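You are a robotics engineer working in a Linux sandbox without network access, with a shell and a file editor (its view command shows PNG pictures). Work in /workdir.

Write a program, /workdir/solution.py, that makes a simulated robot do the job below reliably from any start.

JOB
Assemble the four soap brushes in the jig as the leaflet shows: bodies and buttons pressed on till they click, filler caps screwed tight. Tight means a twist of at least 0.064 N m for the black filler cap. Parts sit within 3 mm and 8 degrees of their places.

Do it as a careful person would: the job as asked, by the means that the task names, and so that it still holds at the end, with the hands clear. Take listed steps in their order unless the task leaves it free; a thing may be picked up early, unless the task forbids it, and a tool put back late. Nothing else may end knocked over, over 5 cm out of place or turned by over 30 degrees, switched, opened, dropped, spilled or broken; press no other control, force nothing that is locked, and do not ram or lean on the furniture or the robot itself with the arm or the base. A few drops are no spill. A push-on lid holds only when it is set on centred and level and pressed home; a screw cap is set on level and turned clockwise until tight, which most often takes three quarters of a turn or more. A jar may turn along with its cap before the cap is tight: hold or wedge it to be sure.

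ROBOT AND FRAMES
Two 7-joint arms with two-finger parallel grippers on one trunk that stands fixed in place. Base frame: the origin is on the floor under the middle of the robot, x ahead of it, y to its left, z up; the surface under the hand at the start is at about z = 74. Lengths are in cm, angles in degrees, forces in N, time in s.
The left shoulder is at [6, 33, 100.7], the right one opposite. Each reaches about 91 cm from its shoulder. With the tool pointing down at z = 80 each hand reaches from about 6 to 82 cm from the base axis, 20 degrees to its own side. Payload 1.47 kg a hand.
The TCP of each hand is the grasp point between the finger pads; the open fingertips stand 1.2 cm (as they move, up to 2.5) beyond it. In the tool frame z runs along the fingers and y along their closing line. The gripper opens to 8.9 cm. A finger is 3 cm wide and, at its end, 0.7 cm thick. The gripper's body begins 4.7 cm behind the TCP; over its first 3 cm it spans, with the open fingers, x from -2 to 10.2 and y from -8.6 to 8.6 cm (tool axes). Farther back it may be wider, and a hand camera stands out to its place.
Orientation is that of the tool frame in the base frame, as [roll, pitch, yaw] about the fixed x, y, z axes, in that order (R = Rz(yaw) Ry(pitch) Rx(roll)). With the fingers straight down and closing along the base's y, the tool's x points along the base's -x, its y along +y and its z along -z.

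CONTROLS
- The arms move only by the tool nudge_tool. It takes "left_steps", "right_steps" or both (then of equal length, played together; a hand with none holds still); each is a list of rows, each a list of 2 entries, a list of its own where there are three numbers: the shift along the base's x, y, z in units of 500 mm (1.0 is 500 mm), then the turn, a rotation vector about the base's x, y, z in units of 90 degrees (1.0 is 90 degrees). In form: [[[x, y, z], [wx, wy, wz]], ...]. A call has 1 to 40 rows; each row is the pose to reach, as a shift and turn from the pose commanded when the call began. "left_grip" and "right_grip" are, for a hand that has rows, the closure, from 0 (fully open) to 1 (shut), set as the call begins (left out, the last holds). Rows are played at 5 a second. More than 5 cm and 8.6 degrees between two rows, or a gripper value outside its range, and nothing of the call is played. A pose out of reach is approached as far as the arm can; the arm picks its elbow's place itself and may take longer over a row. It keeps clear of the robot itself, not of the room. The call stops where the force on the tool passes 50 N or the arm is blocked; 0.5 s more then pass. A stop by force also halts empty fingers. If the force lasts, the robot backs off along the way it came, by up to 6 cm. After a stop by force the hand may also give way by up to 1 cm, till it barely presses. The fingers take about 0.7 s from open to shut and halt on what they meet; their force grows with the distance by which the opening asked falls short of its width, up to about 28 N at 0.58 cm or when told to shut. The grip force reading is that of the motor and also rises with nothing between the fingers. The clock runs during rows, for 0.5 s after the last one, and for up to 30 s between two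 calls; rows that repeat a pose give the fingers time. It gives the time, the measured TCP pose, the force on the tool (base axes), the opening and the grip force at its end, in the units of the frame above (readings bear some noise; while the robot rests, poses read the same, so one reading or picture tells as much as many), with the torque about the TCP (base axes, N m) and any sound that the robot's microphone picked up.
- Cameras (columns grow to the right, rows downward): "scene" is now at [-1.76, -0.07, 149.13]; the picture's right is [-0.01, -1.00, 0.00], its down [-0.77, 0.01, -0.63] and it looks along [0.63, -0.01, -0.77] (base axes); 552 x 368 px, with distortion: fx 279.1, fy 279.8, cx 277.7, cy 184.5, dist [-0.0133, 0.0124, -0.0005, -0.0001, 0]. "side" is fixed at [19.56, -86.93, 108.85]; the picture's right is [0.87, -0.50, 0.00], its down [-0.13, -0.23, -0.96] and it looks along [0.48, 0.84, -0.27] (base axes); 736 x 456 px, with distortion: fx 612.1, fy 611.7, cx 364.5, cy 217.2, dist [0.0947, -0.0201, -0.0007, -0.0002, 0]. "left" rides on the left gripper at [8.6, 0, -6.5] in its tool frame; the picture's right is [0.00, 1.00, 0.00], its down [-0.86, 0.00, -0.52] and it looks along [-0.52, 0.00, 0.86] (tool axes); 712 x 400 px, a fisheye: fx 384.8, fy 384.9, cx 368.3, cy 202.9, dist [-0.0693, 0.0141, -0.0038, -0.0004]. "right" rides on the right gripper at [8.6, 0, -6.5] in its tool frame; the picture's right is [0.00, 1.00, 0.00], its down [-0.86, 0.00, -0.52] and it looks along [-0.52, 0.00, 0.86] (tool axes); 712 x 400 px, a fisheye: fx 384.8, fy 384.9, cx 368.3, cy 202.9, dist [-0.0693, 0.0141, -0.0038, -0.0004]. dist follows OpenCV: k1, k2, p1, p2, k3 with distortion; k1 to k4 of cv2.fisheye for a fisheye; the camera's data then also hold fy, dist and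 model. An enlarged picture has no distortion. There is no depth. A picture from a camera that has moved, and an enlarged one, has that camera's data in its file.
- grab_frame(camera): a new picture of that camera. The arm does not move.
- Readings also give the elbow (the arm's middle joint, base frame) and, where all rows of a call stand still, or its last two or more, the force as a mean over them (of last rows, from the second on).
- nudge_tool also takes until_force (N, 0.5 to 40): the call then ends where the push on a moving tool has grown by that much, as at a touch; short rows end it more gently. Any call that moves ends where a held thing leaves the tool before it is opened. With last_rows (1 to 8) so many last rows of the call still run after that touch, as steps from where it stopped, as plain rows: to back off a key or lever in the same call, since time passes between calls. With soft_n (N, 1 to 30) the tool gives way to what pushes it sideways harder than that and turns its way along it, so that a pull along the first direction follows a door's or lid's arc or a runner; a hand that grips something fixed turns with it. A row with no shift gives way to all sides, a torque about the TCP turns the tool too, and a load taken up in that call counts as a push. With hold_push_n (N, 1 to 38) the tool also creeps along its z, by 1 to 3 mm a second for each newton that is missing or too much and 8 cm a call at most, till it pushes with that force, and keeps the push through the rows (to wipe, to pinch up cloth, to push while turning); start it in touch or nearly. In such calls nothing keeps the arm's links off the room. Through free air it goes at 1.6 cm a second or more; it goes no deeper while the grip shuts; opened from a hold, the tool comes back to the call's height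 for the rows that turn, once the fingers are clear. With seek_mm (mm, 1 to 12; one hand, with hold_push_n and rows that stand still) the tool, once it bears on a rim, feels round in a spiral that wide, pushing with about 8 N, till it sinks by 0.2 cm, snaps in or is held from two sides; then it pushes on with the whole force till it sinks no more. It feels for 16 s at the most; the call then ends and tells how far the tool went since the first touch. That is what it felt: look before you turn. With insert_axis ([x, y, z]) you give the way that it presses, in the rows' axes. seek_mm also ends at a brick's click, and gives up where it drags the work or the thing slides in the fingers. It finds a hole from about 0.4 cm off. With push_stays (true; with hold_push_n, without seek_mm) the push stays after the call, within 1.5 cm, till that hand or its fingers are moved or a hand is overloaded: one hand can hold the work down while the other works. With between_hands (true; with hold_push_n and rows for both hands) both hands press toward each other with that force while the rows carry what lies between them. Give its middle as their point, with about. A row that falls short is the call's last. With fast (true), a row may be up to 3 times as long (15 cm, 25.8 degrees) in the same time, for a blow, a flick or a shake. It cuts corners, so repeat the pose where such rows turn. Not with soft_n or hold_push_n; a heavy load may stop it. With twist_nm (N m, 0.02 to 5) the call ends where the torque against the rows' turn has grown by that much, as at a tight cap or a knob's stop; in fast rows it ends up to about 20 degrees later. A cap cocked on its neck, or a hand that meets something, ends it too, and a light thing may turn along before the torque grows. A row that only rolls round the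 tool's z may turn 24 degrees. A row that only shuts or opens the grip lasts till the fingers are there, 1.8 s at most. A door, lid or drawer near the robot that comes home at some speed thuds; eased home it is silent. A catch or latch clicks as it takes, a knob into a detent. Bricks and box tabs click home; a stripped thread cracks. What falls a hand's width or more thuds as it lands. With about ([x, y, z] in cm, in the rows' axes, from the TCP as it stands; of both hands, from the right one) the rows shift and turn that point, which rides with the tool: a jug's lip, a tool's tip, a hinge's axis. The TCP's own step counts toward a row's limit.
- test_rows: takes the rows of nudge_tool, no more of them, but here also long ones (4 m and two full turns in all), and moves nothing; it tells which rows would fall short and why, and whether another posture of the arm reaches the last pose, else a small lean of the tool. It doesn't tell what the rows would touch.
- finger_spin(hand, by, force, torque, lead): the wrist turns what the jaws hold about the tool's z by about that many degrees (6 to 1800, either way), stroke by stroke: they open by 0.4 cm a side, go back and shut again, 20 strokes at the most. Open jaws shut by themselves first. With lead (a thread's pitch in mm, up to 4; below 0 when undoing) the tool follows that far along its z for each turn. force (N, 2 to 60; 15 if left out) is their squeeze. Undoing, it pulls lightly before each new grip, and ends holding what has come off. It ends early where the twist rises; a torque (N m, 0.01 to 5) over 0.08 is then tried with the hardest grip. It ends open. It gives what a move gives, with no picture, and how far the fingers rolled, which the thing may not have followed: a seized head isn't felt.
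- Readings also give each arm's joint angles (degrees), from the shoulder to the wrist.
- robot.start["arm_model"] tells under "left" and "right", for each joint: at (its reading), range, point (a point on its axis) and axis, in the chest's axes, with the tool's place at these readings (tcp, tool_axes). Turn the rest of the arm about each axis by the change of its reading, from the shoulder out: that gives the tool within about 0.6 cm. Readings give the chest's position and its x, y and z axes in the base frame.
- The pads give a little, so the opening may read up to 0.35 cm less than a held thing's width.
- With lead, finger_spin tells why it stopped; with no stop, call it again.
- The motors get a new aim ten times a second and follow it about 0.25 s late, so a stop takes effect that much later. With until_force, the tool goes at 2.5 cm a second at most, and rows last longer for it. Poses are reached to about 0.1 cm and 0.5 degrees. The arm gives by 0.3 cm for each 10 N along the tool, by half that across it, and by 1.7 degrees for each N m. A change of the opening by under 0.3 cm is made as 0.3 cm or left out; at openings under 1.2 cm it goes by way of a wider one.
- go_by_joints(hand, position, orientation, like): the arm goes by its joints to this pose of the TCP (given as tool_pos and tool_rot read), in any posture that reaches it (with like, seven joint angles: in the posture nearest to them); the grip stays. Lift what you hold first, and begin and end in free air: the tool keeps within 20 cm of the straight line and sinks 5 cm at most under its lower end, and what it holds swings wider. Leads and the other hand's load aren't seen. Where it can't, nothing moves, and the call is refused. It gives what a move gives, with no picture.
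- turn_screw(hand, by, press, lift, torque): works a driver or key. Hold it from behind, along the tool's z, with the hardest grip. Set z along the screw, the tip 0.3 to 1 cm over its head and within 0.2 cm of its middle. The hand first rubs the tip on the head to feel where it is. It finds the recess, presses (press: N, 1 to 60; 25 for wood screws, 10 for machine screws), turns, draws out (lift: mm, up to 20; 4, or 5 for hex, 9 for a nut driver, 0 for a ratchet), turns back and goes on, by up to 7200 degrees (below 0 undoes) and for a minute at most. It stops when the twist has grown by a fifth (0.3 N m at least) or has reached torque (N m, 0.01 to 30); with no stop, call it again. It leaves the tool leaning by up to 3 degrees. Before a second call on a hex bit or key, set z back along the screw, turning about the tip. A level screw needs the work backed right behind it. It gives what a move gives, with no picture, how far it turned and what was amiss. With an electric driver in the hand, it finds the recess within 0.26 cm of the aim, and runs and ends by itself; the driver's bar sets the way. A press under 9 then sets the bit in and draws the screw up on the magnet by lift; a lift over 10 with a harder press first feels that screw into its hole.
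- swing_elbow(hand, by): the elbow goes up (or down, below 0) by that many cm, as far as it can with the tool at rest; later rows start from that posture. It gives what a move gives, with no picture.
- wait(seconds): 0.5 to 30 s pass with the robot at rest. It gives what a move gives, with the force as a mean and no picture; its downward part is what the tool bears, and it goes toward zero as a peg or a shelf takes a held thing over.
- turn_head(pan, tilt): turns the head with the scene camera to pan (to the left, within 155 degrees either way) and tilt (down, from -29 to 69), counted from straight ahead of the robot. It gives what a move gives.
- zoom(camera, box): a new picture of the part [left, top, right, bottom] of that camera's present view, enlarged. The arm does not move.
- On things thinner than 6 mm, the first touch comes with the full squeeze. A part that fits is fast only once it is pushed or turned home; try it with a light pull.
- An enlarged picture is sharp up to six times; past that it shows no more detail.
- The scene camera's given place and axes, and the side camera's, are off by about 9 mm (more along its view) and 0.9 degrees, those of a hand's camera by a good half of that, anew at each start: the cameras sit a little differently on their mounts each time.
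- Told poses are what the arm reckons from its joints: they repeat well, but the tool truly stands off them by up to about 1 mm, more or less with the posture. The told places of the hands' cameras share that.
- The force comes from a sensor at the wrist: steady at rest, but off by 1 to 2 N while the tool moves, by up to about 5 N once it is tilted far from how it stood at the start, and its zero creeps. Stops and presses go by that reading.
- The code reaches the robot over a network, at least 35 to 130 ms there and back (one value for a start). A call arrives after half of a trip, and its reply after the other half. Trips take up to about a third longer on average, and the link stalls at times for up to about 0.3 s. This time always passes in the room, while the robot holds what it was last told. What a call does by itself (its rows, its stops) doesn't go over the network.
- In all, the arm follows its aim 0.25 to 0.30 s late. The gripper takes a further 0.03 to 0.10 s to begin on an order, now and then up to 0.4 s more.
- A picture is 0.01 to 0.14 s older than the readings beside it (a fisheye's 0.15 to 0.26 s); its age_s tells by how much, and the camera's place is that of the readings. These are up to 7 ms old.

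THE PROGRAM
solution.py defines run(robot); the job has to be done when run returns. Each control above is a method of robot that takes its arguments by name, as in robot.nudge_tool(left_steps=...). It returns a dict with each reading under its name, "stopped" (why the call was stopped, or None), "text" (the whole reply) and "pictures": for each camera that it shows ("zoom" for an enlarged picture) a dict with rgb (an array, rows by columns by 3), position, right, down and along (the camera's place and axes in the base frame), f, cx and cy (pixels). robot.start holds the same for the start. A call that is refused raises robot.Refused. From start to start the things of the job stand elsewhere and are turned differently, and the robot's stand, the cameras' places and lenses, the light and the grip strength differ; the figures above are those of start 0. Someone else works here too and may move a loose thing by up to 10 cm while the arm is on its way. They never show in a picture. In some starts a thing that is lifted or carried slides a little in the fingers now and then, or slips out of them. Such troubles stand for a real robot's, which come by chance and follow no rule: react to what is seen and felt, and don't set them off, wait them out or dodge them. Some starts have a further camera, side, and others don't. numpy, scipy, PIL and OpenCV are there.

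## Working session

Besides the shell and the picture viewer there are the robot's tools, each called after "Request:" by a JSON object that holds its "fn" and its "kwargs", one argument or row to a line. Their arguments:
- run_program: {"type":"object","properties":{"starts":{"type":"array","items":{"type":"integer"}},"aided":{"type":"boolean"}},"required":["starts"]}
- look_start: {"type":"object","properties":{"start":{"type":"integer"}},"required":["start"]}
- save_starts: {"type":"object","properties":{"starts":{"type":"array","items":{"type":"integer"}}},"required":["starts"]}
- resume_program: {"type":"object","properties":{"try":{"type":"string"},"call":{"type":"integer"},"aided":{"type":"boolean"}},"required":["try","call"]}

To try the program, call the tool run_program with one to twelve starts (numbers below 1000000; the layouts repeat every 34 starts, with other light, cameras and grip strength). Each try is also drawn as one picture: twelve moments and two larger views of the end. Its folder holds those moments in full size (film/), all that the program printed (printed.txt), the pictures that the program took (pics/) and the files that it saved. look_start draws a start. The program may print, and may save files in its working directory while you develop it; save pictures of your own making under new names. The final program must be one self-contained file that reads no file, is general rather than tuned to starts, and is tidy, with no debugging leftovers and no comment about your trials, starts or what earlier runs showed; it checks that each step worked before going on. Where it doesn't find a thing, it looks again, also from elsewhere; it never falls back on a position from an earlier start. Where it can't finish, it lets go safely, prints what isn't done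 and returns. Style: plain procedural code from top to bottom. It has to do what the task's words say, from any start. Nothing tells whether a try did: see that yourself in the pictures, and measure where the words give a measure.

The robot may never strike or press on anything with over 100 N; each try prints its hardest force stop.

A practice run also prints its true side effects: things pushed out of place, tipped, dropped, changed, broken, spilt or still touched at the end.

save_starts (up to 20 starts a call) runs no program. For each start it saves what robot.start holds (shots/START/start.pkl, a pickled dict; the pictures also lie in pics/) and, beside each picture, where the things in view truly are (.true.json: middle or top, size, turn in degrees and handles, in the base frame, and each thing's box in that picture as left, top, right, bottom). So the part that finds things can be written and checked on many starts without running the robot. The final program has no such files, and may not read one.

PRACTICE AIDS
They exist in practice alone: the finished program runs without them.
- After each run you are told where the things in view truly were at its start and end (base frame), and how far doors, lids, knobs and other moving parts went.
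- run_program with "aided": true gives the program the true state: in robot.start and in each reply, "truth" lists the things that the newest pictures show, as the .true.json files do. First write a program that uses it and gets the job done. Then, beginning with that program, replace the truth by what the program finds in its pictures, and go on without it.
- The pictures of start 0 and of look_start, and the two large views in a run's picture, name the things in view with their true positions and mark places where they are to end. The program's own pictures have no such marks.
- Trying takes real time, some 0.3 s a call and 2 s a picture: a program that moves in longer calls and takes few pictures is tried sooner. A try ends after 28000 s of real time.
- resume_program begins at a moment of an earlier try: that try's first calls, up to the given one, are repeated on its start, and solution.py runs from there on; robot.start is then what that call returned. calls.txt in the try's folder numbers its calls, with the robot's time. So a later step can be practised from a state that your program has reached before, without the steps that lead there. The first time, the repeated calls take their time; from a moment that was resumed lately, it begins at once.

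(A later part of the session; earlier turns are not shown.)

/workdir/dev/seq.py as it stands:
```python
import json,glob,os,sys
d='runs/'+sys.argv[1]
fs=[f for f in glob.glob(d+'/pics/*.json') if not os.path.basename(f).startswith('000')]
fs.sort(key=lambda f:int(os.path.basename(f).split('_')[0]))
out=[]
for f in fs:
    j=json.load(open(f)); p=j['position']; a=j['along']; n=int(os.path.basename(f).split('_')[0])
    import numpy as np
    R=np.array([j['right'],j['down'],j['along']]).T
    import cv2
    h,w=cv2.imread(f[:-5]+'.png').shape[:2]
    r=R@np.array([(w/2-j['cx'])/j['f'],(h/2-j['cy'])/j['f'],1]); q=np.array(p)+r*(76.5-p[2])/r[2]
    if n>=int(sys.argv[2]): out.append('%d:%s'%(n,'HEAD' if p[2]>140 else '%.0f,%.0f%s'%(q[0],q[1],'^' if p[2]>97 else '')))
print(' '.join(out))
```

Request:
{"fn": "run_program", "kwargs": {
  "starts": [367,401,343,284,288,277,279,283,287,291,294,302],
  "aided": false
}}

```text
start 367: the program ran to its end; ended at 1953 s after 1324 calls; force stops 0; side effects: none; picture: runs/033_start367/film.png
truly, at the start (base frame, cm): green bristle pad middle [80.5, -26.6, 76.2], turned 138.0 degrees; pump plunger middle [72.5, -15.0, 76.1], turned -90.0 degrees; blue bristle pad middle [87.3, 1.5, 75.3], turned 102.0 degrees; pump plunger middle [49.7, -9.1, 75.2], turned 117.0 degrees; pink bristle pad middle [77.7, -34.7, 76.2], turned 70.0 degrees; pump plunger middle [51.6, -29.0, 75.2], turned -144.0 degrees; yellow bristle pad middle [78.5, -20.8, 76.2], turned -90.0 degrees; pump plunger middle [65.3, -32.9, 76.1], turned 43.0 degrees; green brush body middle [71.3, 35.7, 76.3], turned -90.0 degrees; orange button middle [63.4, -20.7, 75.5], turned -9.0 degrees; black filler cap middle [68.3, -22.3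, 75.6], turned 116.0 degrees; blue brush body middle [63.1, 22.8, 76.3], turned -93.0 degrees; orange button middle [55.5, -13.9, 74.6], turned 155.0 degrees; black filler cap middle [49.1, -16.3, 74.7], turned 123.0 degrees; pink brush body middle [69.2, 44.4, 76.3], turned -92.0 degrees; orange button middle [67.8, -26.6, 75.5], turned -90.0 degrees
truly, at the end (base frame, cm): green bristle pad middle [66.2, 14.6, 77.4], turned 90.0 degrees; pump plunger middle [66.0, 7.9, 79.9], turned -76.0 degrees; blue bristle pad middle [66.0, 7.9, 77.4], turned 89.0 degrees; pump plunger middle [66.3, 14.6, 79.9], turned 148.0 degrees; pink bristle pad middle [66.1, 1.4, 77.4], turned 90.0 degrees; pump plunger middle [66.2, -5.2, 79.9], turned -124.0 degrees; yellow bristle pad middle [66.1, -5.3, 77.4], turned -91.0 degrees; pump plunger middle [66.1, 1.4, 79.9], turned 74.0 degrees; green brush body middle [71.6, 14.5, 79.6], turned -91.0 degrees; orange button middle [66.0, 7.9, 80.9], turned 1.0 degrees; black filler cap middle [77.2, 7.7, 81.0], turned 50.0 degrees; blue brush body middle [71.3, 7.8, 79.6], turned -91.0 degrees; orange button middle [66.2, 14.6, 80.9], turned 179.0 degrees; black filler cap middle [77.4, 14.3, 81.0], turned -161.0 degrees; pink brush body middle [71.5, 1.3, 79.6], turned -90.0 degrees; orange button middle [66.1, 1.4, 80.9], turned -84.0 degrees
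NOT SCREWED 1 -44.88995005653936 True
JOB OVER at 1828.3
CAP 0 held True job: 723 deg 0.290 Nm | recheck: 0.8:0.19 1.7:0.24 2.5:0.26 3.5:0.27 4.4:0.30
CAP 1 held True job: 726 deg 0.280 Nm | recheck: 0.7:0.15 1.3:0.22 2.6:0.23 3.4:0.26 4.6:0.21 5.4:0.22 6.5:0.21 7.4:0.20
CAP 2 held True job: 734 deg 0.290 Nm | recheck: 0.6:0.18 1.6:0.20 2.6:0.21 3.5:0.19 4.7:0.22 5.6:0.19 6.6:0.21 7.5:0.24
CAP 3 held True job: 732 deg 0.290 Nm | recheck: 0.4:0.17 1.3:0.17 2.5:0.17 3.3:0.18 4.0:0.18 5.1:0.21 6.0:0.25 6.8:0.26

start 401: the program ran to its end; ended at 1665 s after 1137 calls; force stops 0; side effects: none; picture: runs/033_start401/film.png
truly, at the start (base frame, cm): green bristle pad middle [80.5, -26.6, 76.2], turned 138.0 degrees; pump plunger middle [72.5, -15.0, 76.1], turned -90.0 degrees; blue bristle pad middle [87.3, 1.5, 75.3], turned 102.0 degrees; pump plunger middle [49.7, -9.1, 75.2], turned 117.0 degrees; pink bristle pad middle [77.7, -34.7, 76.2], turned 70.0 degrees; pump plunger middle [51.6, -29.0, 75.2], turned -144.0 degrees; yellow bristle pad middle [78.5, -20.8, 76.2], turned -90.0 degrees; pump plunger middle [65.3, -32.9, 76.1], turned 43.0 degrees; green brush body middle [71.3, 35.7, 76.3], turned -90.0 degrees; orange button middle [63.4, -20.7, 75.5], turned -9.0 degrees; black filler cap middle [68.3, -22.3, 75.6], turned 116.0 degrees; blue brush body middle [63.1, 22.8, 76.3], turned -93.0 degrees; orange button middle [55.5, -13.9, 74.6], turned 155.0 degrees; black filler cap middle [49.1, -16.3, 74.7], turned 123.0 degrees; pink brush body middle [69.2, 44.4, 76.3], turned -92.0 degrees; orange button middle [67.8, -26.6, 75.5], turned -90.0 degrees
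truly, at the end (base frame, cm): green bristle pad middle [66.3, 14.6, 77.4], turned 89.0 degrees; pump plunger middle [66.2, 8.0, 79.9], turned -76.0 degrees; blue bristle pad middle [66.2, 8.0, 77.4], turned 90.0 degrees; pump plunger middle [66.4, 14.5, 79.9], turned 143.0 degrees; pink bristle pad middle [66.2, 1.2, 77.4], turned 88.0 degrees; pump plunger middle [66.0, -5.3, 79.9], turned -115.0 degrees; yellow bristle pad middle [66.0, -5.3, 77.4], turned -91.0 degrees; pump plunger middle [66.3, 1.3, 79.9], turned 68.0 degrees; green brush body middle [71.6, 14.4, 79.6], turned -91.0 degrees; orange button middle [66.1, 8.0, 80.9], turned 5.0 degrees; black filler cap middle [77.3, 7.7, 81.0], turned -176.0 degrees; blue brush body middle [71.5, 7.9, 79.6], turned -91.0 degrees; orange button middle [66.3, 14.6, 80.9], turned -174.0 degrees; black filler cap middle [77.5, 14.3, 81.0], turned -156.0 degrees; pink brush body middle [71.5, 1.2, 79.6], turned -91.0 degrees; orange button middle [66.2, 1.2, 80.9], turned -94.0 degrees
JOB OVER at 1552.3
CAP 0 held True job: 722 deg 0.270 Nm | recheck: 0.5:0.18 1.1:0.19 2.5:0.24 3.3:0.26 4.1:0.27 5.3:0.31
CAP 1 held True job: 741 deg 0.268 Nm | recheck: 0.6:0.18 1.7:0.24 2.6:0.29 3.4:0.25 4.5:0.28 5.6:0.27 6.7:0.27 7.6:0.25
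CAP 2 held True job: 745 deg 0.261 Nm | recheck: 0.5:0.15 1.2:0.31
CAP 3 held True job: 736 deg 0.271 Nm | recheck: 0.7:0.14 1.7:0.17 2.5:0.16 3.1:0.18 4.3:0.15 5.5:0.16 6.1:0.18 7.3:0.22

start 343: the program ran to its end; ended at 2071 s after 1319 calls; force stops 0; side effects: none; picture: runs/033_start343/film.png
truly, at the start (base frame, cm): green bristle pad middle [76.8, -28.8, 75.8], turned -102.0 degrees; pump plunger middle [58.0, 0.0, 75.2], turned 21.0 degrees; blue bristle pad middle [87.9, -4.9, 75.3], turned -46.0 degrees; pump plunger middle [73.6, -13.2, 76.1], turned 119.0 degrees; pink bristle pad middle [77.5, -15.6, 76.2], turned 3.0 degrees; pump plunger middle [50.7, 1.0, 75.2], turned -15.0 degrees; yellow bristle pad middle [84.9, -21.5, 75.8], turned -94.0 degrees; pump plunger middle [67.4, -25.3, 76.1], turned -90.0 degrees; green brush body middle [71.3, 45.7, 76.3], turned -90.0 degrees; orange button middle [67.8, -5.0, 75.5], turned -90.0 degrees; black filler cap middle [58.9, -3.8, 75.2], turned -1.0 degrees; blue brush body middle [71.3, 33.7, 76.3], turned -90.0 degrees; orange button middle [68.9, -12.0, 75.5], turned 26.0 degrees; black filler cap middle [54.2, -7.4, 74.7], turned 35.0 degrees; pink brush body middle [71.3, 51.7, 76.3], turned -90.0 degrees; orange button middle [58.3, -12.8, 74.6], turned 90.0 degrees
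truly, at the end (base frame, cm): green bristle pad middle [66.3, 24.5, 77.4], turned -92.0 degrees; pump plunger middle [66.3, 17.9, 79.9], turned 64.0 degrees; blue bristle pad middle [66.2, 18.0, 77.4], turned -91.0 degrees; pump plunger middle [66.2, 11.3, 79.9], turned 134.0 degrees; pink bristle pad middle [66.2, 11.3, 77.4], turned 88.0 degrees; pump plunger middle [66.3, 24.5, 79.9], turned 0.0 degrees; yellow bristle pad middle [66.2, 4.8, 77.4], turned -91.0 degrees; pump plunger middle [66.2, 4.8, 79.9], turned -74.0 degrees; green brush body middle [71.6, 24.5, 79.6], turned -91.0 degrees; orange button middle [66.3, 24.5, 80.9], turned -76.0 degrees; black filler cap middle [77.4, 11.1, 81.0], turned 179.0 degrees; blue brush body middle [71.6, 17.9, 79.6], turned -91.0 degrees; orange button middle [66.2, 11.3, 80.9], turned 39.0 degrees; black filler cap middle [77.5, 24.3, 81.0], turned 122.0 degrees; pink brush body middle [71.5, 11.2, 79.6], turned -91.0 degrees; orange button middle [66.2, 18.0, 80.9], turned 70.0 degrees
LOST pad 473.1
JOB OVER at 1934.9
CAP 0 held True job: 742 deg 0.259 Nm | recheck: 0.9:0.13 1.6:0.16 2.6:0.19 3.7:0.16 4.5:0.17 5.5:0.17 6.6:0.16 7.4:0.21
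CAP 1 held True job: 735 deg 0.269 Nm | recheck: 0.7:0.17 1.6:0.17 2.5:0.17 3.5:0.16 4.7:0.18 5.3:0.18 6.4:0.22 7.5:0.23
CAP 2 held True job: 749 deg 0.220 Nm | recheck: 0.5:0.23 1.5:0.22 2.6:0.24 3.5:0.23 4.5:0.23 5.3:0.21 6.4:0.24 7.5:0.26
CAP 3 held False job: 746 deg 0.271 Nm | recheck: 0.6:0.01 1.7:0.01 2.7:0.00 3.7:0.00 4.6:-0.02 5.6:-0.02 6.6:-0.03 7.6:-0.03

start 284: the program ran to its end; ended at 1707 s after 1099 calls; force stops 0; side effects: none; picture: runs/033_start284/film.png
truly, at the start (base frame, cm): green bristle pad middle [84.6, -28.6, 75.8], turned 34.0 degrees; pump plunger middle [64.5, -20.0, 76.1], turned -148.0 degrees; blue bristle pad middle [86.8, -2.3, 75.3], turned 63.0 degrees; pump plunger middle [69.5, -6.1, 76.1], turned -35.0 degrees; pink bristle pad middle [76.8, -25.9, 76.2], turned 95.0 degrees; pump plunger middle [72.9, -13.9, 76.1], turned 47.0 degrees; yellow bristle pad middle [83.1, -20.0, 76.2], turned -25.0 degrees; pump plunger middle [55.8, -31.7, 75.2], turned -34.0 degrees; green brush body middle [71.3, 45.7, 76.3], turned -90.0 degrees; orange button middle [44.5, -13.9, 74.6], turned 33.0 degrees; black filler cap middle [61.6, -9.4, 75.6], turned 138.0 degrees; blue brush body middle [71.3, 33.7, 76.3], turned -90.0 degrees; orange button middle [68.2, -15.6, 75.5], turned -139.0 degrees; black filler cap middle [49.7, -3.2, 74.7], turned -20.0 degrees; pink brush body middle [71.3, 51.7, 76.3], turned -90.0 degrees; orange button middle [58.4, -15.2, 74.6], turned -73.0 degrees
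truly, at the end (base frame, cm): green bristle pad middle [66.1, 24.6, 77.4], turned 89.0 degrees; pump plunger middle [66.2, 17.9, 79.9], turned -115.0 degrees; blue bristle pad middle [66.1, 17.9, 77.4], turned 88.0 degrees; pump plunger middle [66.1, 24.5, 79.9], turned -27.0 degrees; pink bristle pad middle [66.1, 11.4, 77.4], turned 89.0 degrees; pump plunger middle [66.2, 11.3, 79.9], turned 61.0 degrees; yellow bristle pad middle [66.1, 4.7, 77.4], turned 89.0 degrees; pump plunger middle [66.2, 4.8, 79.9], turned -6.0 degrees; green brush body middle [71.4, 24.4, 79.6], turned -91.0 degrees; orange button middle [66.1, 24.6, 80.9], turned 59.0 degrees; black filler cap middle [77.3, 17.7, 81.0], turned -155.0 degrees; blue brush body middle [71.5, 17.8, 79.6], turned -91.0 degrees; orange button middle [66.1, 17.9, 80.9], turned -111.0 degrees; black filler cap middle [77.3, 24.3, 81.0], turned 65.0 degrees; pink brush body middle [71.5, 11.3, 79.6], turned -91.0 degrees; orange button middle [66.1, 4.7, 80.9], turned -49.0 degrees
JOB OVER at 1591.4
CAP 0 held True job: 726 deg 0.268 Nm | recheck: 0.7:0.15 1.8:0.16 2.7:0.18 3.6:0.20 4.6:0.19 5.7:0.17 6.6:0.18 7.5:0.21
CAP 1 held True job: 723 deg 0.295 Nm | recheck: 0.6:0.24 1.7:0.29 2.7:0.30 3.7:0.32
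CAP 2 held True job: 722 deg 0.269 Nm | recheck: 0.6:0.19 1.6:0.19 2.5:0.21 3.5:0.20 4.5:0.19 5.6:0.17 6.3:0.19 7.5:0.21
CAP 3 held True job: 732 deg 0.340 Nm | recheck: 0.6:0.17 1.8:0.19 2.9:0.17 4.0:0.17 4.7:0.16 5.9:0.19 6.8:0.22 7.6:0.22

start 288: the program ran to its end; ended at 1641 s after 1069 calls; force stops 0; side effects: none; picture: runs/033_start288/film.png
truly, at the start (base frame, cm): green bristle pad middle [71.2, -47.1, 76.2], turned -122.0 degrees; pump plunger middle [67.6, -27.3, 76.1], turned -87.0 degrees; blue bristle pad middle [82.6, -7.0, 75.3], turned 40.0 degrees; pump plunger middle [67.1, -38.1, 76.1], turned -168.0 degrees; pink bristle pad middle [79.3, -46.7, 75.9], turned 85.0 degrees; pump plunger middle [47.3, -38.4, 75.2], turned 60.0 degrees; yellow bristle pad middle [73.5, -30.8, 76.2], turned -90.0 degrees; pump plunger middle [57.3, -47.2, 76.1], turned -112.0 degrees; green brush body middle [66.4, 25.7, 76.3], turned -90.0 degrees; orange button middle [57.3, -27.1, 75.5], turned -10.0 degrees; black filler cap middle [43.5, -26.6, 74.7], turned -177.0 degrees; blue brush body middle [66.4, 13.7, 76.3], turned -90.0 degrees; orange button middle [58.3, -23.0, 75.5], turned -149.0 degrees; black filler cap middle [53.3, -23.4, 74.7], turned -180.0 degrees; pink brush body middle [60.6, 32.8, 76.3], turned -73.0 degrees; orange button middle [56.4, -36.8, 75.5], turned 89.0 degrees
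truly, at the end (base frame, cm): green bristle pad middle [61.2, 4.5, 77.4], turned -91.0 degrees; pump plunger middle [61.1, -2.1, 79.9], turned -60.0 degrees; blue bristle pad middle [61.1, -2.1, 77.4], turned 88.0 degrees; pump plunger middle [61.1, -8.6, 79.9], turned -142.0 degrees; pink bristle pad middle [61.1, -8.7, 77.4], turned 89.0 degrees; pump plunger middle [61.2, -15.2, 79.9], turned 88.0 degrees; yellow bristle pad middle [61.1, -15.2, 77.4], turned -91.0 degrees; pump plunger middle [61.2, 4.5, 79.9], turned -66.0 degrees; green brush body middle [66.5, 4.4, 79.6], turned -91.0 degrees; orange button middle [61.0, -8.7, 80.9], turned -26.0 degrees; black filler cap middle [72.2, -8.9, 81.0], turned -127.0 degrees; blue brush body middle [66.4, -2.2, 79.6], turned -91.0 degrees; orange button middle [61.1, -15.2, 80.9], turned 164.0 degrees; black filler cap middle [72.3, -15.5, 81.0], turned -122.0 degrees; pink brush body middle [66.4, -8.8, 79.6], turned -91.0 degrees; orange button middle [61.1, 4.5, 80.9], turned 119.0 degrees
JOB OVER at 1544.8
CAP 0 held True job: 756 deg 0.157 Nm | recheck: 0.6:0.15 1.0:0.29 2.3:0.29 3.2:0.29 4.2:0.28 5.2:0.26 6.2:0.26 7.1:0.28
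CAP 1 held True job: 725 deg 0.250 Nm | recheck: 0.5:0.22 1.5:0.25 2.5:0.29 3.5:0.30
CAP 2 held True job: 723 deg 0.279 Nm | recheck: 0.6:0.21 1.4:0.24 2.4:0.26 3.4:0.28 4.3:0.30
CAP 3 held True job: 723 deg 0.284 Nm | recheck: 0.5:0.18 1.2:0.32

start 277: the program ran to its end; ended at 1618 s after 1096 calls; force stops 0; side effects: none; picture: runs/033_start277/film.png
truly, at the start (base frame, cm): green bristle pad middle [73.5, -26.6, 76.2], turned -90.0 degrees; pump plunger middle [67.3, -23.6, 76.1], turned -152.0 degrees; blue bristle pad middle [76.6, -13.3, 76.2], turned 87.0 degrees; pump plunger middle [65.1, -18.4, 76.1], turned -67.0 degrees; pink bristle pad middle [76.8, -33.1, 76.2], turned -143.0 degrees; pump plunger middle [67.5, -26.6, 76.1], turned -90.0 degrees; yellow bristle pad middle [73.5, -20.8, 76.2], turned -90.0 degrees; pump plunger middle [64.3, -39.0, 75.2], turned 129.0 degrees; green brush body middle [66.3, 35.7, 76.3], turned -90.0 degrees; orange button middle [63.0, -13.1, 75.5], turned 46.0 degrees; black filler cap middle [55.1, -15.1, 75.6], turned -148.0 degrees; blue brush body middle [66.3, 23.7, 76.3], turned -90.0 degrees; orange button middle [61.8, -27.1, 75.5], turned 109.0 degrees; black filler cap middle [62.7, -22.6, 75.6], turned 22.0 degrees; pink brush body middle [57.9, 44.9, 76.3], turned 90.0 degrees; orange button middle [48.3, -21.5, 74.6], turned -72.0 degrees
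truly, at the end (base frame, cm): green bristle pad middle [61.2, 14.5, 77.4], turned -92.0 degrees; pump plunger middle [61.2, 1.4, 79.9], turned 179.0 degrees; blue bristle pad middle [61.2, 7.9, 77.4], turned 88.0 degrees; pump plunger middle [61.3, 8.0, 79.9], turned -49.0 degrees; pink bristle pad middle [61.1, 1.4, 77.4], turned -90.0 degrees; pump plunger middle [61.3, -5.3, 79.9], turned -75.0 degrees; yellow bristle pad middle [61.2, -5.3, 77.4], turned -92.0 degrees; pump plunger middle [61.3, 14.5, 79.9], turned 178.0 degrees; green brush body middle [66.6, 14.4, 79.6], turned -91.0 degrees; orange button middle [61.2, 14.5, 80.9], turned 72.0 degrees; black filler cap middle [72.4, 14.3, 81.0], turned -69.0 degrees; blue brush body middle [66.6, 7.8, 79.6], turned -91.0 degrees; orange button middle [61.1, 1.4, 80.9], turned 81.0 degrees; black filler cap middle [72.4, -5.5, 81.0], turned 93.0 degrees; pink brush body middle [66.4, 1.3, 79.6], turned -91.0 degrees; orange button middle [61.2, 7.9, 80.9], turned -63.0 degrees
JOB OVER at 1491.9
CAP 0 held True job: 736 deg 0.271 Nm | recheck: 0.7:0.15 1.9:0.16 2.6:0.17 3.7:0.19 4.9:0.18 5.7:0.15 6.8:0.16 7.9:0.21
CAP 1 held True job: 723 deg 0.300 Nm | recheck: 0.5:0.11 1.2:0.19 2.2:0.17 3.2:0.20 4.3:0.22 5.1:0.25 6.1:0.27 7.0:0.29
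CAP 2 held True job: 724 deg 0.281 Nm | recheck: 0.7:0.15 1.7:0.18 2.5:0.19 3.5:0.17 4.5:0.15 5.7:0.17 6.3:0.18 7.4:0.21
CAP 3 held True job: 731 deg 0.295 Nm | recheck: 0.7:0.17 1.4:0.16 2.7:0.15 3.8:0.15 4.6:0.15 5.7:0.17 6.7:0.22 7.5:0.24

start 279: the program ran to its end; ended at 1838 s after 1198 calls; force stops 0; side effects: none; picture: runs/033_start279/film.png
truly, at the start (base frame, cm): green bristle pad middle [79.7, -33.3, 75.7], turned -44.0 degrees; pump plunger middle [70.0, -7.9, 76.1], turned 43.0 degrees; blue bristle pad middle [82.0, 5.1, 75.3], turned -108.0 degrees; pump plunger middle [63.6, -23.9, 76.1], turned -177.0 degrees; pink bristle pad middle [75.5, -23.2, 76.2], turned 26.0 degrees; pump plunger middle [70.1, -11.5, 76.1], turned 172.0 degrees; yellow bristle pad middle [73.2, -16.8, 76.2], turned -173.0 degrees; pump plunger middle [54.1, -32.0, 75.2], turned -109.0 degrees; green brush body middle [66.3, 40.7, 76.3], turned -90.0 degrees; orange button middle [56.2, -11.5, 75.5], turned -1.0 degrees; black filler cap middle [52.8, -7.3, 74.7], turned -114.0 degrees; blue brush body middle [62.9, 28.8, 76.3], turned 99.0 degrees; orange button middle [62.8, -15.8, 75.5], turned -90.0 degrees; black filler cap middle [58.1, -20.1, 75.6], turned 15.0 degrees; pink brush body middle [61.7, 47.2, 76.3], turned -99.0 degrees; orange button middle [51.0, -12.7, 74.6], turned -126.0 degrees
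truly, at the end (base frame, cm): green bristle pad middle [61.3, 19.5, 77.4], turned 89.0 degrees; pump plunger middle [61.3, 19.5, 79.9], turned 42.0 degrees; blue bristle pad middle [61.1, 12.9, 77.4], turned -91.0 degrees; pump plunger middle [61.1, -0.3, 79.9], turned -44.0 degrees; pink bristle pad middle [61.2, 6.3, 77.4], turned 89.0 degrees; pump plunger middle [61.2, 12.9, 79.9], turned -162.0 degrees; yellow bristle pad middle [61.1, -0.3, 77.4], turned 89.0 degrees; pump plunger middle [61.2, 6.3, 79.9], turned -85.0 degrees; green brush body middle [66.6, 19.4, 79.6], turned -91.0 degrees; orange button middle [61.3, 19.5, 80.9], turned 23.0 degrees; black filler cap middle [72.5, 19.3, 81.0], turned -86.0 degrees; blue brush body middle [66.5, 12.8, 79.6], turned -91.0 degrees; orange button middle [61.1, -0.3, 80.9], turned -85.0 degrees; black filler cap middle [72.4, 6.1, 81.0], turned 82.0 degrees; pink brush body middle [66.5, 6.2, 79.6], turned -91.0 degrees; orange button middle [61.1, 12.9, 80.9], turned -100.0 degrees
JOB OVER at 1715.3
CAP 0 held True job: 724 deg 0.310 Nm | recheck: 0.6:0.21 1.3:0.24 2.3:0.26 3.3:0.29 4.3:0.31
CAP 1 held True job: 734 deg 0.266 Nm | recheck: 0.6:0.19 1.3:0.20 2.6:0.20 3.5:0.21 4.5:0.18 5.5:0.17 6.2:0.17 7.4:0.21
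CAP 2 held True job: 731 deg 0.300 Nm | recheck: 0.7:0.20 2.0:0.17 2.6:0.19 3.9:0.17 4.7:0.16 5.9:0.21 6.7:0.23 7.8:0.25
CAP 3 held True job: 723 deg 0.290 Nm | recheck: 0.8:0.14 1.7:0.26 2.7:0.29 3.4:0.30 4.3:0.29 5.5:0.30 6.5:0.29 7.5:0.29

start 283: the program ran to its end; ended at 1638 s after 1055 calls; force stops 0; side effects: none; picture: runs/033_start283/film.png
truly, at the start (base frame, cm): green bristle pad middle [75.2, -26.8, 76.2], turned 3.0 degrees; pump plunger middle [62.8, -28.7, 76.1], turned 69.0 degrees; blue bristle pad middle [80.6, -6.0, 75.8], turned -99.0 degrees; pump plunger middle [58.4, -30.1, 76.1], turned -85.0 degrees; pink bristle pad middle [79.6, -34.0, 75.9], turned -99.0 degrees; pump plunger middle [65.0, -22.4, 76.1], turned -2.0 degrees; yellow bristle pad middle [76.3, -20.3, 76.2], turned 9.0 degrees; pump plunger middle [42.5, -34.2, 75.2], turned -161.0 degrees; green brush body middle [66.3, 35.7, 76.3], turned -90.0 degrees; orange button middle [41.3, -17.1, 74.6], turned -6.0 degrees; black filler cap middle [55.4, -16.0, 75.6], turned 153.0 degrees; blue brush body middle [66.3, 23.7, 76.3], turned -90.0 degrees; orange button middle [62.7, -13.7, 75.5], turned 18.0 degrees; black filler cap middle [59.8, -20.9, 75.6], turned 125.0 degrees; pink brush body middle [66.3, 41.7, 76.3], turned -90.0 degrees; orange button middle [58.8, -26.6, 75.5], turned 105.0 degrees
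truly, at the end (base frame, cm): green bristle pad middle [61.2, 14.5, 77.4], turned 89.0 degrees; pump plunger middle [61.3, 7.9, 79.9], turned 99.0 degrees; blue bristle pad middle [61.2, 7.9, 77.4], turned -91.0 degrees; pump plunger middle [61.2, 14.4, 79.9], turned -47.0 degrees; pink bristle pad middle [61.2, 1.3, 77.4], turned -91.0 degrees; pump plunger middle [61.3, 1.3, 79.9], turned 21.0 degrees; yellow bristle pad middle [61.1, -5.3, 77.4], turned 88.0 degrees; pump plunger middle [61.2, -5.3, 79.9], turned -136.0 degrees; green brush body middle [66.6, 14.4, 79.6], turned -91.0 degrees; orange button middle [61.1, -5.3, 80.9], turned 0.0 degrees; black filler cap middle [72.4, 14.3, 81.0], turned -120.0 degrees; blue brush body middle [66.5, 7.8, 79.6], turned -91.0 degrees; orange button middle [61.2, 7.9, 80.9], turned 35.0 degrees; black filler cap middle [72.3, -5.5, 81.0], turned -167.0 degrees; pink brush body middle [66.6, 1.2, 79.6], turned -91.0 degrees; orange button middle [61.2, 14.5, 80.9], turned 139.0 degrees
JOB OVER at 1504.2
CAP 0 held True job: 702 deg 0.372 Nm | recheck: 0.8:0.05 1.7:0.06 2.6:0.07 3.5:0.07 4.7:0.08 5.6:0.08 6.7:0.09 7.6:0.10
CAP 1 held True job: 733 deg 0.301 Nm | recheck: 0.8:0.14 1.8:0.19 2.8:0.19 3.7:0.20 4.7:0.17 5.7:0.17 6.8:0.18 7.4:0.20
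CAP 2 held True job: 722 deg 0.279 Nm | recheck: 0.5:0.20 1.4:0.22 2.4:0.27 3.3:0.27 4.5:0.29 5.4:0.28 6.3:0.29 7.3:0.28
CAP 3 held True job: 736 deg 0.285 Nm | recheck: 0.6:0.17 1.7:0.17 2.9:0.19 3.6:0.16 4.8:0.15 5.6:0.16 6.5:0.18 7.5:0.24

start 287: the program ran to its end; ended at 1739 s after 1126 calls; force stops 0; side effects: none; picture: runs/033_start287/film.png
truly, at the start (base frame, cm): green bristle pad middle [73.5, -31.6, 76.2], turned -90.0 degrees; pump plunger middle [55.2, -36.1, 76.1], turned 35.0 degrees; blue bristle pad middle [81.1, -18.7, 75.3], turned -154.0 degrees; pump plunger middle [64.1, -18.5, 76.1], turned -88.0 degrees; pink bristle pad middle [77.5, -37.6, 76.2], turned -54.0 degrees; pump plunger middle [65.5, -33.7, 76.1], turned -125.0 degrees; yellow bristle pad middle [73.5, -25.8, 76.2], turned -90.0 degrees; pump plunger middle [64.8, -38.9, 76.1], turned 112.0 degrees; green brush body middle [66.3, 30.7, 76.3], turned -90.0 degrees; orange button middle [46.4, -21.8, 74.6], turned -27.0 degrees; black filler cap middle [60.0, -18.0, 75.6], turned 123.0 degrees; blue brush body middle [66.3, 18.7, 76.3], turned -90.0 degrees; orange button middle [47.1, -28.2, 74.6], turned -44.0 degrees; black filler cap middle [61.1, -24.6, 75.6], turned -25.0 degrees; pink brush body middle [61.7, 38.7, 76.3], turned -79.0 degrees; orange button middle [52.4, -21.3, 74.6], turned 47.0 degrees
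truly, at the end (base frame, cm): green bristle pad middle [61.0, 9.6, 77.4], turned -91.0 degrees; pump plunger middle [61.1, 9.6, 79.9], turned 79.0 degrees; blue bristle pad middle [61.2, 3.0, 77.4], turned -91.0 degrees; pump plunger middle [61.1, -3.5, 79.9], turned -68.0 degrees; pink bristle pad middle [61.1, -3.6, 77.4], turned -91.0 degrees; pump plunger middle [61.2, -10.2, 79.9], turned -116.0 degrees; yellow bristle pad middle [61.2, -10.2, 77.4], turned -91.0 degrees; pump plunger middle [61.2, 3.0, 79.9], turned 142.0 degrees; green brush body middle [66.4, 9.5, 79.6], turned -91.0 degrees; orange button middle [61.2, 3.0, 80.9], turned -17.0 degrees; black filler cap middle [72.2, 9.4, 81.0], turned -152.0 degrees; blue brush body middle [66.5, 2.9, 79.6], turned -91.0 degrees; orange button middle [61.1, -3.6, 80.9], turned -22.0 degrees; black filler cap middle [72.4, 2.8, 81.0], turned 36.0 degrees; pink brush body middle [66.5, -3.7, 79.6], turned -91.0 degrees; orange button middle [61.0, 9.6, 80.9], turned 81.0 degrees
JOB OVER at 1619.8
CAP 0 held True job: 722 deg 0.278 Nm | recheck: 0.6:0.23 1.3:0.27 2.4:0.26 3.5:0.26 4.5:0.28 5.7:0.27 6.4:0.29 7.5:0.28
CAP 1 held True job: 725 deg 0.270 Nm | recheck: 0.6:0.24 1.6:0.29 2.5:0.28 3.6:0.30 4.4:0.25 5.4:0.26 6.4:0.28 7.4:0.27
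CAP 2 held True job: 736 deg 0.255 Nm | recheck: 0.7:0.18 1.7:0.18 2.7:0.19 3.7:0.18 4.7:0.18 5.8:0.15 6.6:0.19 7.6:0.20
CAP 3 held True job: 724 deg 0.313 Nm | recheck: 0.4:0.16 1.1:0.30

start 291: the program ran to its end; ended at 1862 s after 1270 calls; force stops 0; side effects: none; picture: runs/033_start291/film.png
truly, at the start (base frame, cm): green bristle pad middle [84.8, -31.2, 75.9], turned -145.0 degrees; pump plunger middle [48.9, -24.3, 75.2], turned 87.0 degrees; blue bristle pad middle [85.7, 13.6, 75.7], turned -76.0 degrees; pump plunger middle [71.0, -18.0, 76.1], turned -73.0 degrees; pink bristle pad middle [77.9, -33.5, 76.0], turned 33.0 degrees; pump plunger middle [45.2, -23.8, 75.2], turned 100.0 degrees; yellow bristle pad middle [84.3, -17.0, 75.9], turned -82.0 degrees; pump plunger middle [74.0, -28.1, 76.1], turned 140.0 degrees; green brush body middle [71.3, 40.7, 76.3], turned -90.0 degrees; orange button middle [67.5, -15.7, 75.5], turned -31.0 degrees; black filler cap middle [58.3, -10.0, 74.7], turned 141.0 degrees; blue brush body middle [71.3, 28.7, 76.3], turned -90.0 degrees; orange button middle [52.6, -14.4, 74.6], turned 42.0 degrees; black filler cap middle [64.8, -22.1, 75.6], turned 75.0 degrees; pink brush body middle [71.3, 46.7, 76.3], turned -90.0 degrees; orange button middle [65.1, -8.5, 75.5], turned -37.0 degrees
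truly, at the end (base frame, cm): green bristle pad middle [66.1, 19.5, 77.4], turned -92.0 degrees; pump plunger middle [66.2, 6.3, 79.9], turned 105.0 degrees; blue bristle pad middle [66.0, 12.7, 77.4], turned -90.0 degrees; pump plunger middle [66.3, -0.3, 79.9], turned 75.0 degrees; pink bristle pad middle [66.2, 6.3, 77.4], turned 89.0 degrees; pump plunger middle [66.2, 19.5, 79.9], turned 125.0 degrees; yellow bristle pad middle [66.2, -0.3, 77.4], turned -92.0 degrees; pump plunger middle [66.1, 12.7, 79.9], turned 173.0 degrees; green brush body middle [71.4, 19.4, 79.6], turned -91.0 degrees; orange button middle [66.2, -0.3, 80.9], turned -23.0 degrees; black filler cap middle [77.3, 6.1, 81.0], turned 166.0 degrees; blue brush body middle [71.4, 12.7, 79.6], turned -90.0 degrees; orange button middle [66.1, 19.5, 80.9], turned 78.0 degrees; black filler cap middle [77.2, 12.7, 81.0], turned 147.0 degrees; pink brush body middle [71.5, 6.2, 79.6], turned -91.0 degrees; orange button middle [66.0, 12.7, 80.9], turned -8.0 degrees
JOB OVER at 1739.5
CAP 0 held True job: 730 deg 0.287 Nm | recheck: 0.6:0.18 1.8:0.19 2.4:0.19 3.5:0.17 4.5:0.18 5.4:0.17 6.4:0.20 7.0:0.23
CAP 1 held True job: 739 deg 0.324 Nm | recheck: 0.6:0.06 1.5:0.15 2.4:0.16 3.1:0.17 4.3:0.18 5.4:0.22 6.4:0.21 7.2:0.24
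CAP 2 held True job: 722 deg 0.281 Nm | recheck: 0.6:0.20 1.8:0.25 2.7:0.29 3.6:0.29 4.6:0.33
CAP 3 held True job: 742 deg 0.180 Nm | recheck: 0.3:0.17 1.1:0.29 2.1:0.29 3.0:0.30 4.0:0.30 5.1:0.30 6.1:0.29 6.9:0.30

start 294: the program ran to its end; ended at 1843 s after 1166 calls; force stops 0; side effects: none; picture: runs/033_start294/film.png
truly, at the start (base frame, cm): green bristle pad middle [69.7, -30.6, 76.2], turned -7.0 degrees; pump plunger middle [54.8, -40.3, 76.1], turned 161.0 degrees; blue bristle pad middle [76.7, -8.5, 75.3], turned -111.0 degrees; pump plunger middle [63.3, -22.4, 76.1], turned 125.0 degrees; pink bristle pad middle [73.0, -40.3, 76.2], turned -96.0 degrees; pump plunger middle [40.4, -21.4, 75.2], turned -143.0 degrees; yellow bristle pad middle [66.6, -48.5, 75.9], turned -7.0 degrees; pump plunger middle [49.9, -52.1, 75.2], turned 41.0 degrees; green brush body middle [61.3, 25.7, 76.3], turned -90.0 degrees; orange button middle [40.3, -34.1, 74.6], turned 27.0 degrees; black filler cap middle [33.9, -22.5, 74.7], turned 86.0 degrees; blue brush body middle [61.3, 13.7, 76.3], turned -90.0 degrees; orange button middle [58.2, -27.8, 75.5], turned 134.0 degrees; black filler cap middle [55.3, -22.6, 75.6], turned 134.0 degrees; pink brush body middle [61.3, 31.7, 76.3], turned -90.0 degrees; orange button middle [57.8, -36.6, 75.5], turned -90.0 degrees
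truly, at the end (base frame, cm): green bristle pad middle [56.1, 4.6, 77.4], turned -91.0 degrees; pump plunger middle [56.3, -2.0, 79.9], turned -158.0 degrees; blue bristle pad middle [56.2, -2.0, 77.4], turned -91.0 degrees; pump plunger middle [56.1, -8.6, 79.9], turned 137.0 degrees; pink bristle pad middle [56.1, -8.6, 77.4], turned -90.0 degrees; pump plunger middle [56.1, -15.2, 79.9], turned -154.0 degrees; yellow bristle pad middle [56.0, -15.2, 77.4], turned 89.0 degrees; pump plunger middle [56.1, 4.7, 79.9], turned 94.0 degrees; green brush body middle [61.4, 4.5, 79.6], turned -91.0 degrees; orange button middle [56.0, -15.2, 80.9], turned 37.0 degrees; black filler cap middle [67.3, -8.8, 81.0], turned 126.0 degrees; blue brush body middle [61.6, -2.1, 79.6], turned -91.0 degrees; orange button middle [56.1, 4.6, 80.9], turned 154.0 degrees; black filler cap middle [67.3, 4.4, 81.0], turned 146.0 degrees; pink brush body middle [61.4, -8.7, 79.6], turned -91.0 degrees; orange button middle [56.2, -2.0, 80.9], turned -74.0 degrees
LOST pad 351.8
LOST cap 1435.6
JOB OVER at 1732.5
CAP 0 held True job: 723 deg 0.271 Nm | recheck: 0.6:0.19 1.6:0.28 2.7:0.28 3.4:0.30 4.4:0.31
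CAP 1 held True job: 730 deg 0.269 Nm | recheck: 0.7:0.18 1.5:0.19 2.7:0.19 3.5:0.17 4.7:0.16 5.4:0.16 6.6:0.18 7.4:0.19
CAP 2 held True job: 722 deg 0.310 Nm | recheck: 0.5:0.12 1.5:0.21 2.4:0.23 3.5:0.28 4.6:0.29 5.3:0.29 6.5:0.33
CAP 3 held True job: 741 deg 0.281 Nm | recheck: 0.6:0.19 1.5:0.19 2.5:0.19 3.5:0.18 4.6:0.17 5.6:0.19 6.5:0.21 7.4:0.23

start 302: the program ran to its end; ended at 1654 s after 1107 calls; force stops 0; side effects: none; picture: runs/033_start302/film.png
truly, at the start (base frame, cm): green bristle pad middle [68.5, -26.6, 76.2], turned -90.0 degrees; pump plunger middle [61.2, -17.9, 76.1], turned -109.0 degrees; blue bristle pad middle [68.5, -15.0, 76.2], turned -90.0 degrees; pump plunger middle [42.1, -10.7, 75.2], turned -9.0 degrees; pink bristle pad middle [73.2, -33.4, 76.2], turned 156.0 degrees; pump plunger middle [62.8, -25.0, 76.1], turned -116.0 degrees; yellow bristle pad middle [68.5, -20.8, 76.2], turned -90.0 degrees; pump plunger middle [53.4, -40.6, 75.2], turned -29.0 degrees; green brush body middle [61.3, 35.7, 76.3], turned -90.0 degrees; orange button middle [38.7, -22.2, 74.6], turned 107.0 degrees; black filler cap middle [58.4, -14.2, 75.6], turned 83.0 degrees; blue brush body middle [61.3, 23.7, 76.3], turned -90.0 degrees; orange button middle [50.2, -17.6, 75.5], turned 125.0 degrees; black filler cap middle [36.8, -12.7, 74.7], turned -173.0 degrees; pink brush body middle [61.3, 41.7, 76.3], turned -90.0 degrees; orange button middle [43.7, -19.0, 74.6], turned 44.0 degrees
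truly, at the end (base frame, cm): green bristle pad middle [56.0, 14.6, 77.4], turned -91.0 degrees; pump plunger middle [56.3, 8.1, 79.9], turned -82.0 degrees; blue bristle pad middle [56.2, 8.0, 77.4], turned -91.0 degrees; pump plunger middle [56.2, -5.2, 79.9], turned -8.0 degrees; pink bristle pad middle [56.2, 1.4, 77.4], turned 89.0 degrees; pump plunger middle [56.0, 14.6, 79.9], turned -80.0 degrees; yellow bristle pad middle [56.2, -5.2, 77.4], turned -91.0 degrees; pump plunger middle [56.3, 1.4, 79.9], turned 2.0 degrees; green brush body middle [61.4, 14.5, 79.6], turned -91.0 degrees; orange button middle [56.2, -5.2, 80.9], turned 111.0 degrees; black filler cap middle [67.2, 14.4, 81.0], turned 148.0 degrees; blue brush body middle [61.6, 7.9, 79.6], turned -91.0 degrees; orange button middle [56.0, 14.6, 80.9], turned 152.0 degrees; black filler cap middle [67.4, -5.4, 81.0], turned -134.0 degrees; pink brush body middle [61.6, 1.3, 79.6], turned -91.0 degrees; orange button middle [56.2, 1.4, 80.9], turned 53.0 degrees
JOB OVER at 1524.9
CAP 0 held True job: 737 deg 0.290 Nm | recheck: 0.7:0.16 1.3:0.19 2.7:0.20 3.4:0.18 4.5:0.16 5.6:0.17 6.3:0.20 7.5:0.24
CAP 1 held True job: 739 deg 0.255 Nm | recheck: 0.4:0.13 1.4:0.19 2.7:0.18 3.3:0.18 4.5:0.19 5.4:0.17 6.4:0.17 7.5:0.17
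CAP 2 held True job: 726 deg 0.280 Nm | recheck: 0.7:0.14 1.5:0.15 2.5:0.18 3.4:0.19 4.6:0.17 5.4:0.16 6.5:0.17 7.5:0.20
CAP 3 held True job: 738 deg 0.269 Nm | recheck: 0.7:0.18 1.7:0.20 2.7:0.21 3.8:0.22 4.8:0.19 5.8:0.18 6.6:0.19 7.7:0.22
```

```bash
cd /workdir && cp dev/solution_final_033.py solution.py && md5sum solution.py && grep -H -v -E "^CAP|^JOB" runs/033_start*/printed.txt | cut -c1-160
```

```text
4798de5c96fba3517749cdd25c35ecf0  solution.py
runs/033_start294/printed.txt:LOST pad 351.8
runs/033_start294/printed.txt:LOST cap 1435.6
runs/033_start343/printed.txt:LOST pad 473.1
runs/033_start367/printed.txt:NOT SCREWED 1 -44.88995005653936 True
```

```bash
cd /workdir && python dev/seq.py 033_start283 750; python dev/seq.py 033_start343 1000; python dev/seq.py 033_start367 850; echo; grep -n zoom runs/033_start283/calls.txt | awk -F: '$1>700' | tr '\n' ' '; echo; awk '$1>=1262' runs/033_start343/calls.txt | awk '{printf "%s:%s:%s  ", $1,$2,substr($4,1,5)} END{print ""}'; ls runs/033_start343/pics | sort -n | tail -6;  ls runs/033_start283/pics | sort -n | tail -28
```

```text
784:69,14 786:45,-13 792:67,6 861:69,10 866:71,-37 872:70,-3 932:71,0 935:60,-21 941:70,-10 1012:70,-6 1015:HEAD
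1001:73,16 1073:76,19 1075:58,-4 1082:74,10 1172:76,12 1177:70,-31 1184:76,2 1281:77,4 1284:HEAD
916:76,15 918:69,-22 924:75,7 1068:77,8^ 1070:75,8 1076:74,7 1138:76,9 1143:64,-26 1149:75,-1 1214:77,1 1217:68,-41 1223:75,-7 1291:76,-5 1294:HEAD

731:731 1119.3 s zoom 733:733 1126.9 s zoom 739:739 1137.7 s zoom 806:806 1247.7 s zoom 811:811 1260.8 s zoom 817:817 1271.5 s zoom 876:876 1370.7 s zoom 878:878 1375.6 s zoom 884:884 1385.8 s zoom 954:954 1499.5 s zoom 957:957 1504.3 s zoom 
1262:1990.0:nudge  1263:1991.2:wait  1264:1992.1:nudge  1265:1993.3:wait  1266:1994.2:nudge  1267:1995.3:nudge  1268:1997.4:nudge  1269:1998.9:nudge  1270:2002.6:nudge  1271:2004.2:wait  1272:2005.5:nudge  1273:2006.4:nudge  1274:2007.6:wait  1275:2008.5:nudge  1276:2009.7:wait  1277:2010.6:nudge  1278:2011.8:wait  1279:2012.7:nudge  1280:2013.9:wait  1281:2014.8:nudge  1282:2016.0:wait  1283:2016.9:nudge  1284:2018.1:wait  1285:2019.0:nudge  1286:2020.2:wait  1287:2021.1:nudge  1288:2022.3:wait  1289:2023.2:nudge  1290:2024.3:nudge  1291:2026.4:nudge  1292:2029.1:nudge  1293:2031.8:go_by  1294:2034.6:go_by  1295:2038.3:nudge  1296:2041.5:nudge  1297:2043.1:wait  1298:2044.4:nudge  1299:2045.3:nudge  1300:2046.5:wait  1301:2047.4:nudge  1302:2048.6:wait  1303:2049.7:nudge  1304:2050.9:wait  1305:2051.7:nudge  1306:2053.0:wait  1307:2053.8:nudge  1308:2055.1:wait  1309:2056.0:nudge  1310:2057.2:wait  1311:2058.1:nudge  1312:2059.3:wait  1313:2060.2:nudge  1314:2061.4:wait  1315:2062.3:nudge  1316:2063.6:nudge  1317:2065.7:nudge  1318:2069.0:nudge  1319:2071.0:go_by  
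1184_zoom.json
1184_zoom.png
1281_zoom.json
1281_zoom.png
1284_zoom.json
1284_zoom.png
708_zoom.json
708_zoom.png
711_zoom.json
711_zoom.png
718_zoom.json
718_zoom.png
784_zoom.json
784_zoom.png
786_zoom.json
786_zoom.png
792_zoom.json
792_zoom.png
861_zoom.json
861_zoom.png
866_zoom.json
866_zoom.png
872_zoom.json
872_zoom.png
932_zoom.json
932_zoom.png
935_zoom.json
935_zoom.png
941_zoom.json
941_zoom.png
1012_zoom.json
1012_zoom.png
1015_zoom.json
1015_zoom.png
```

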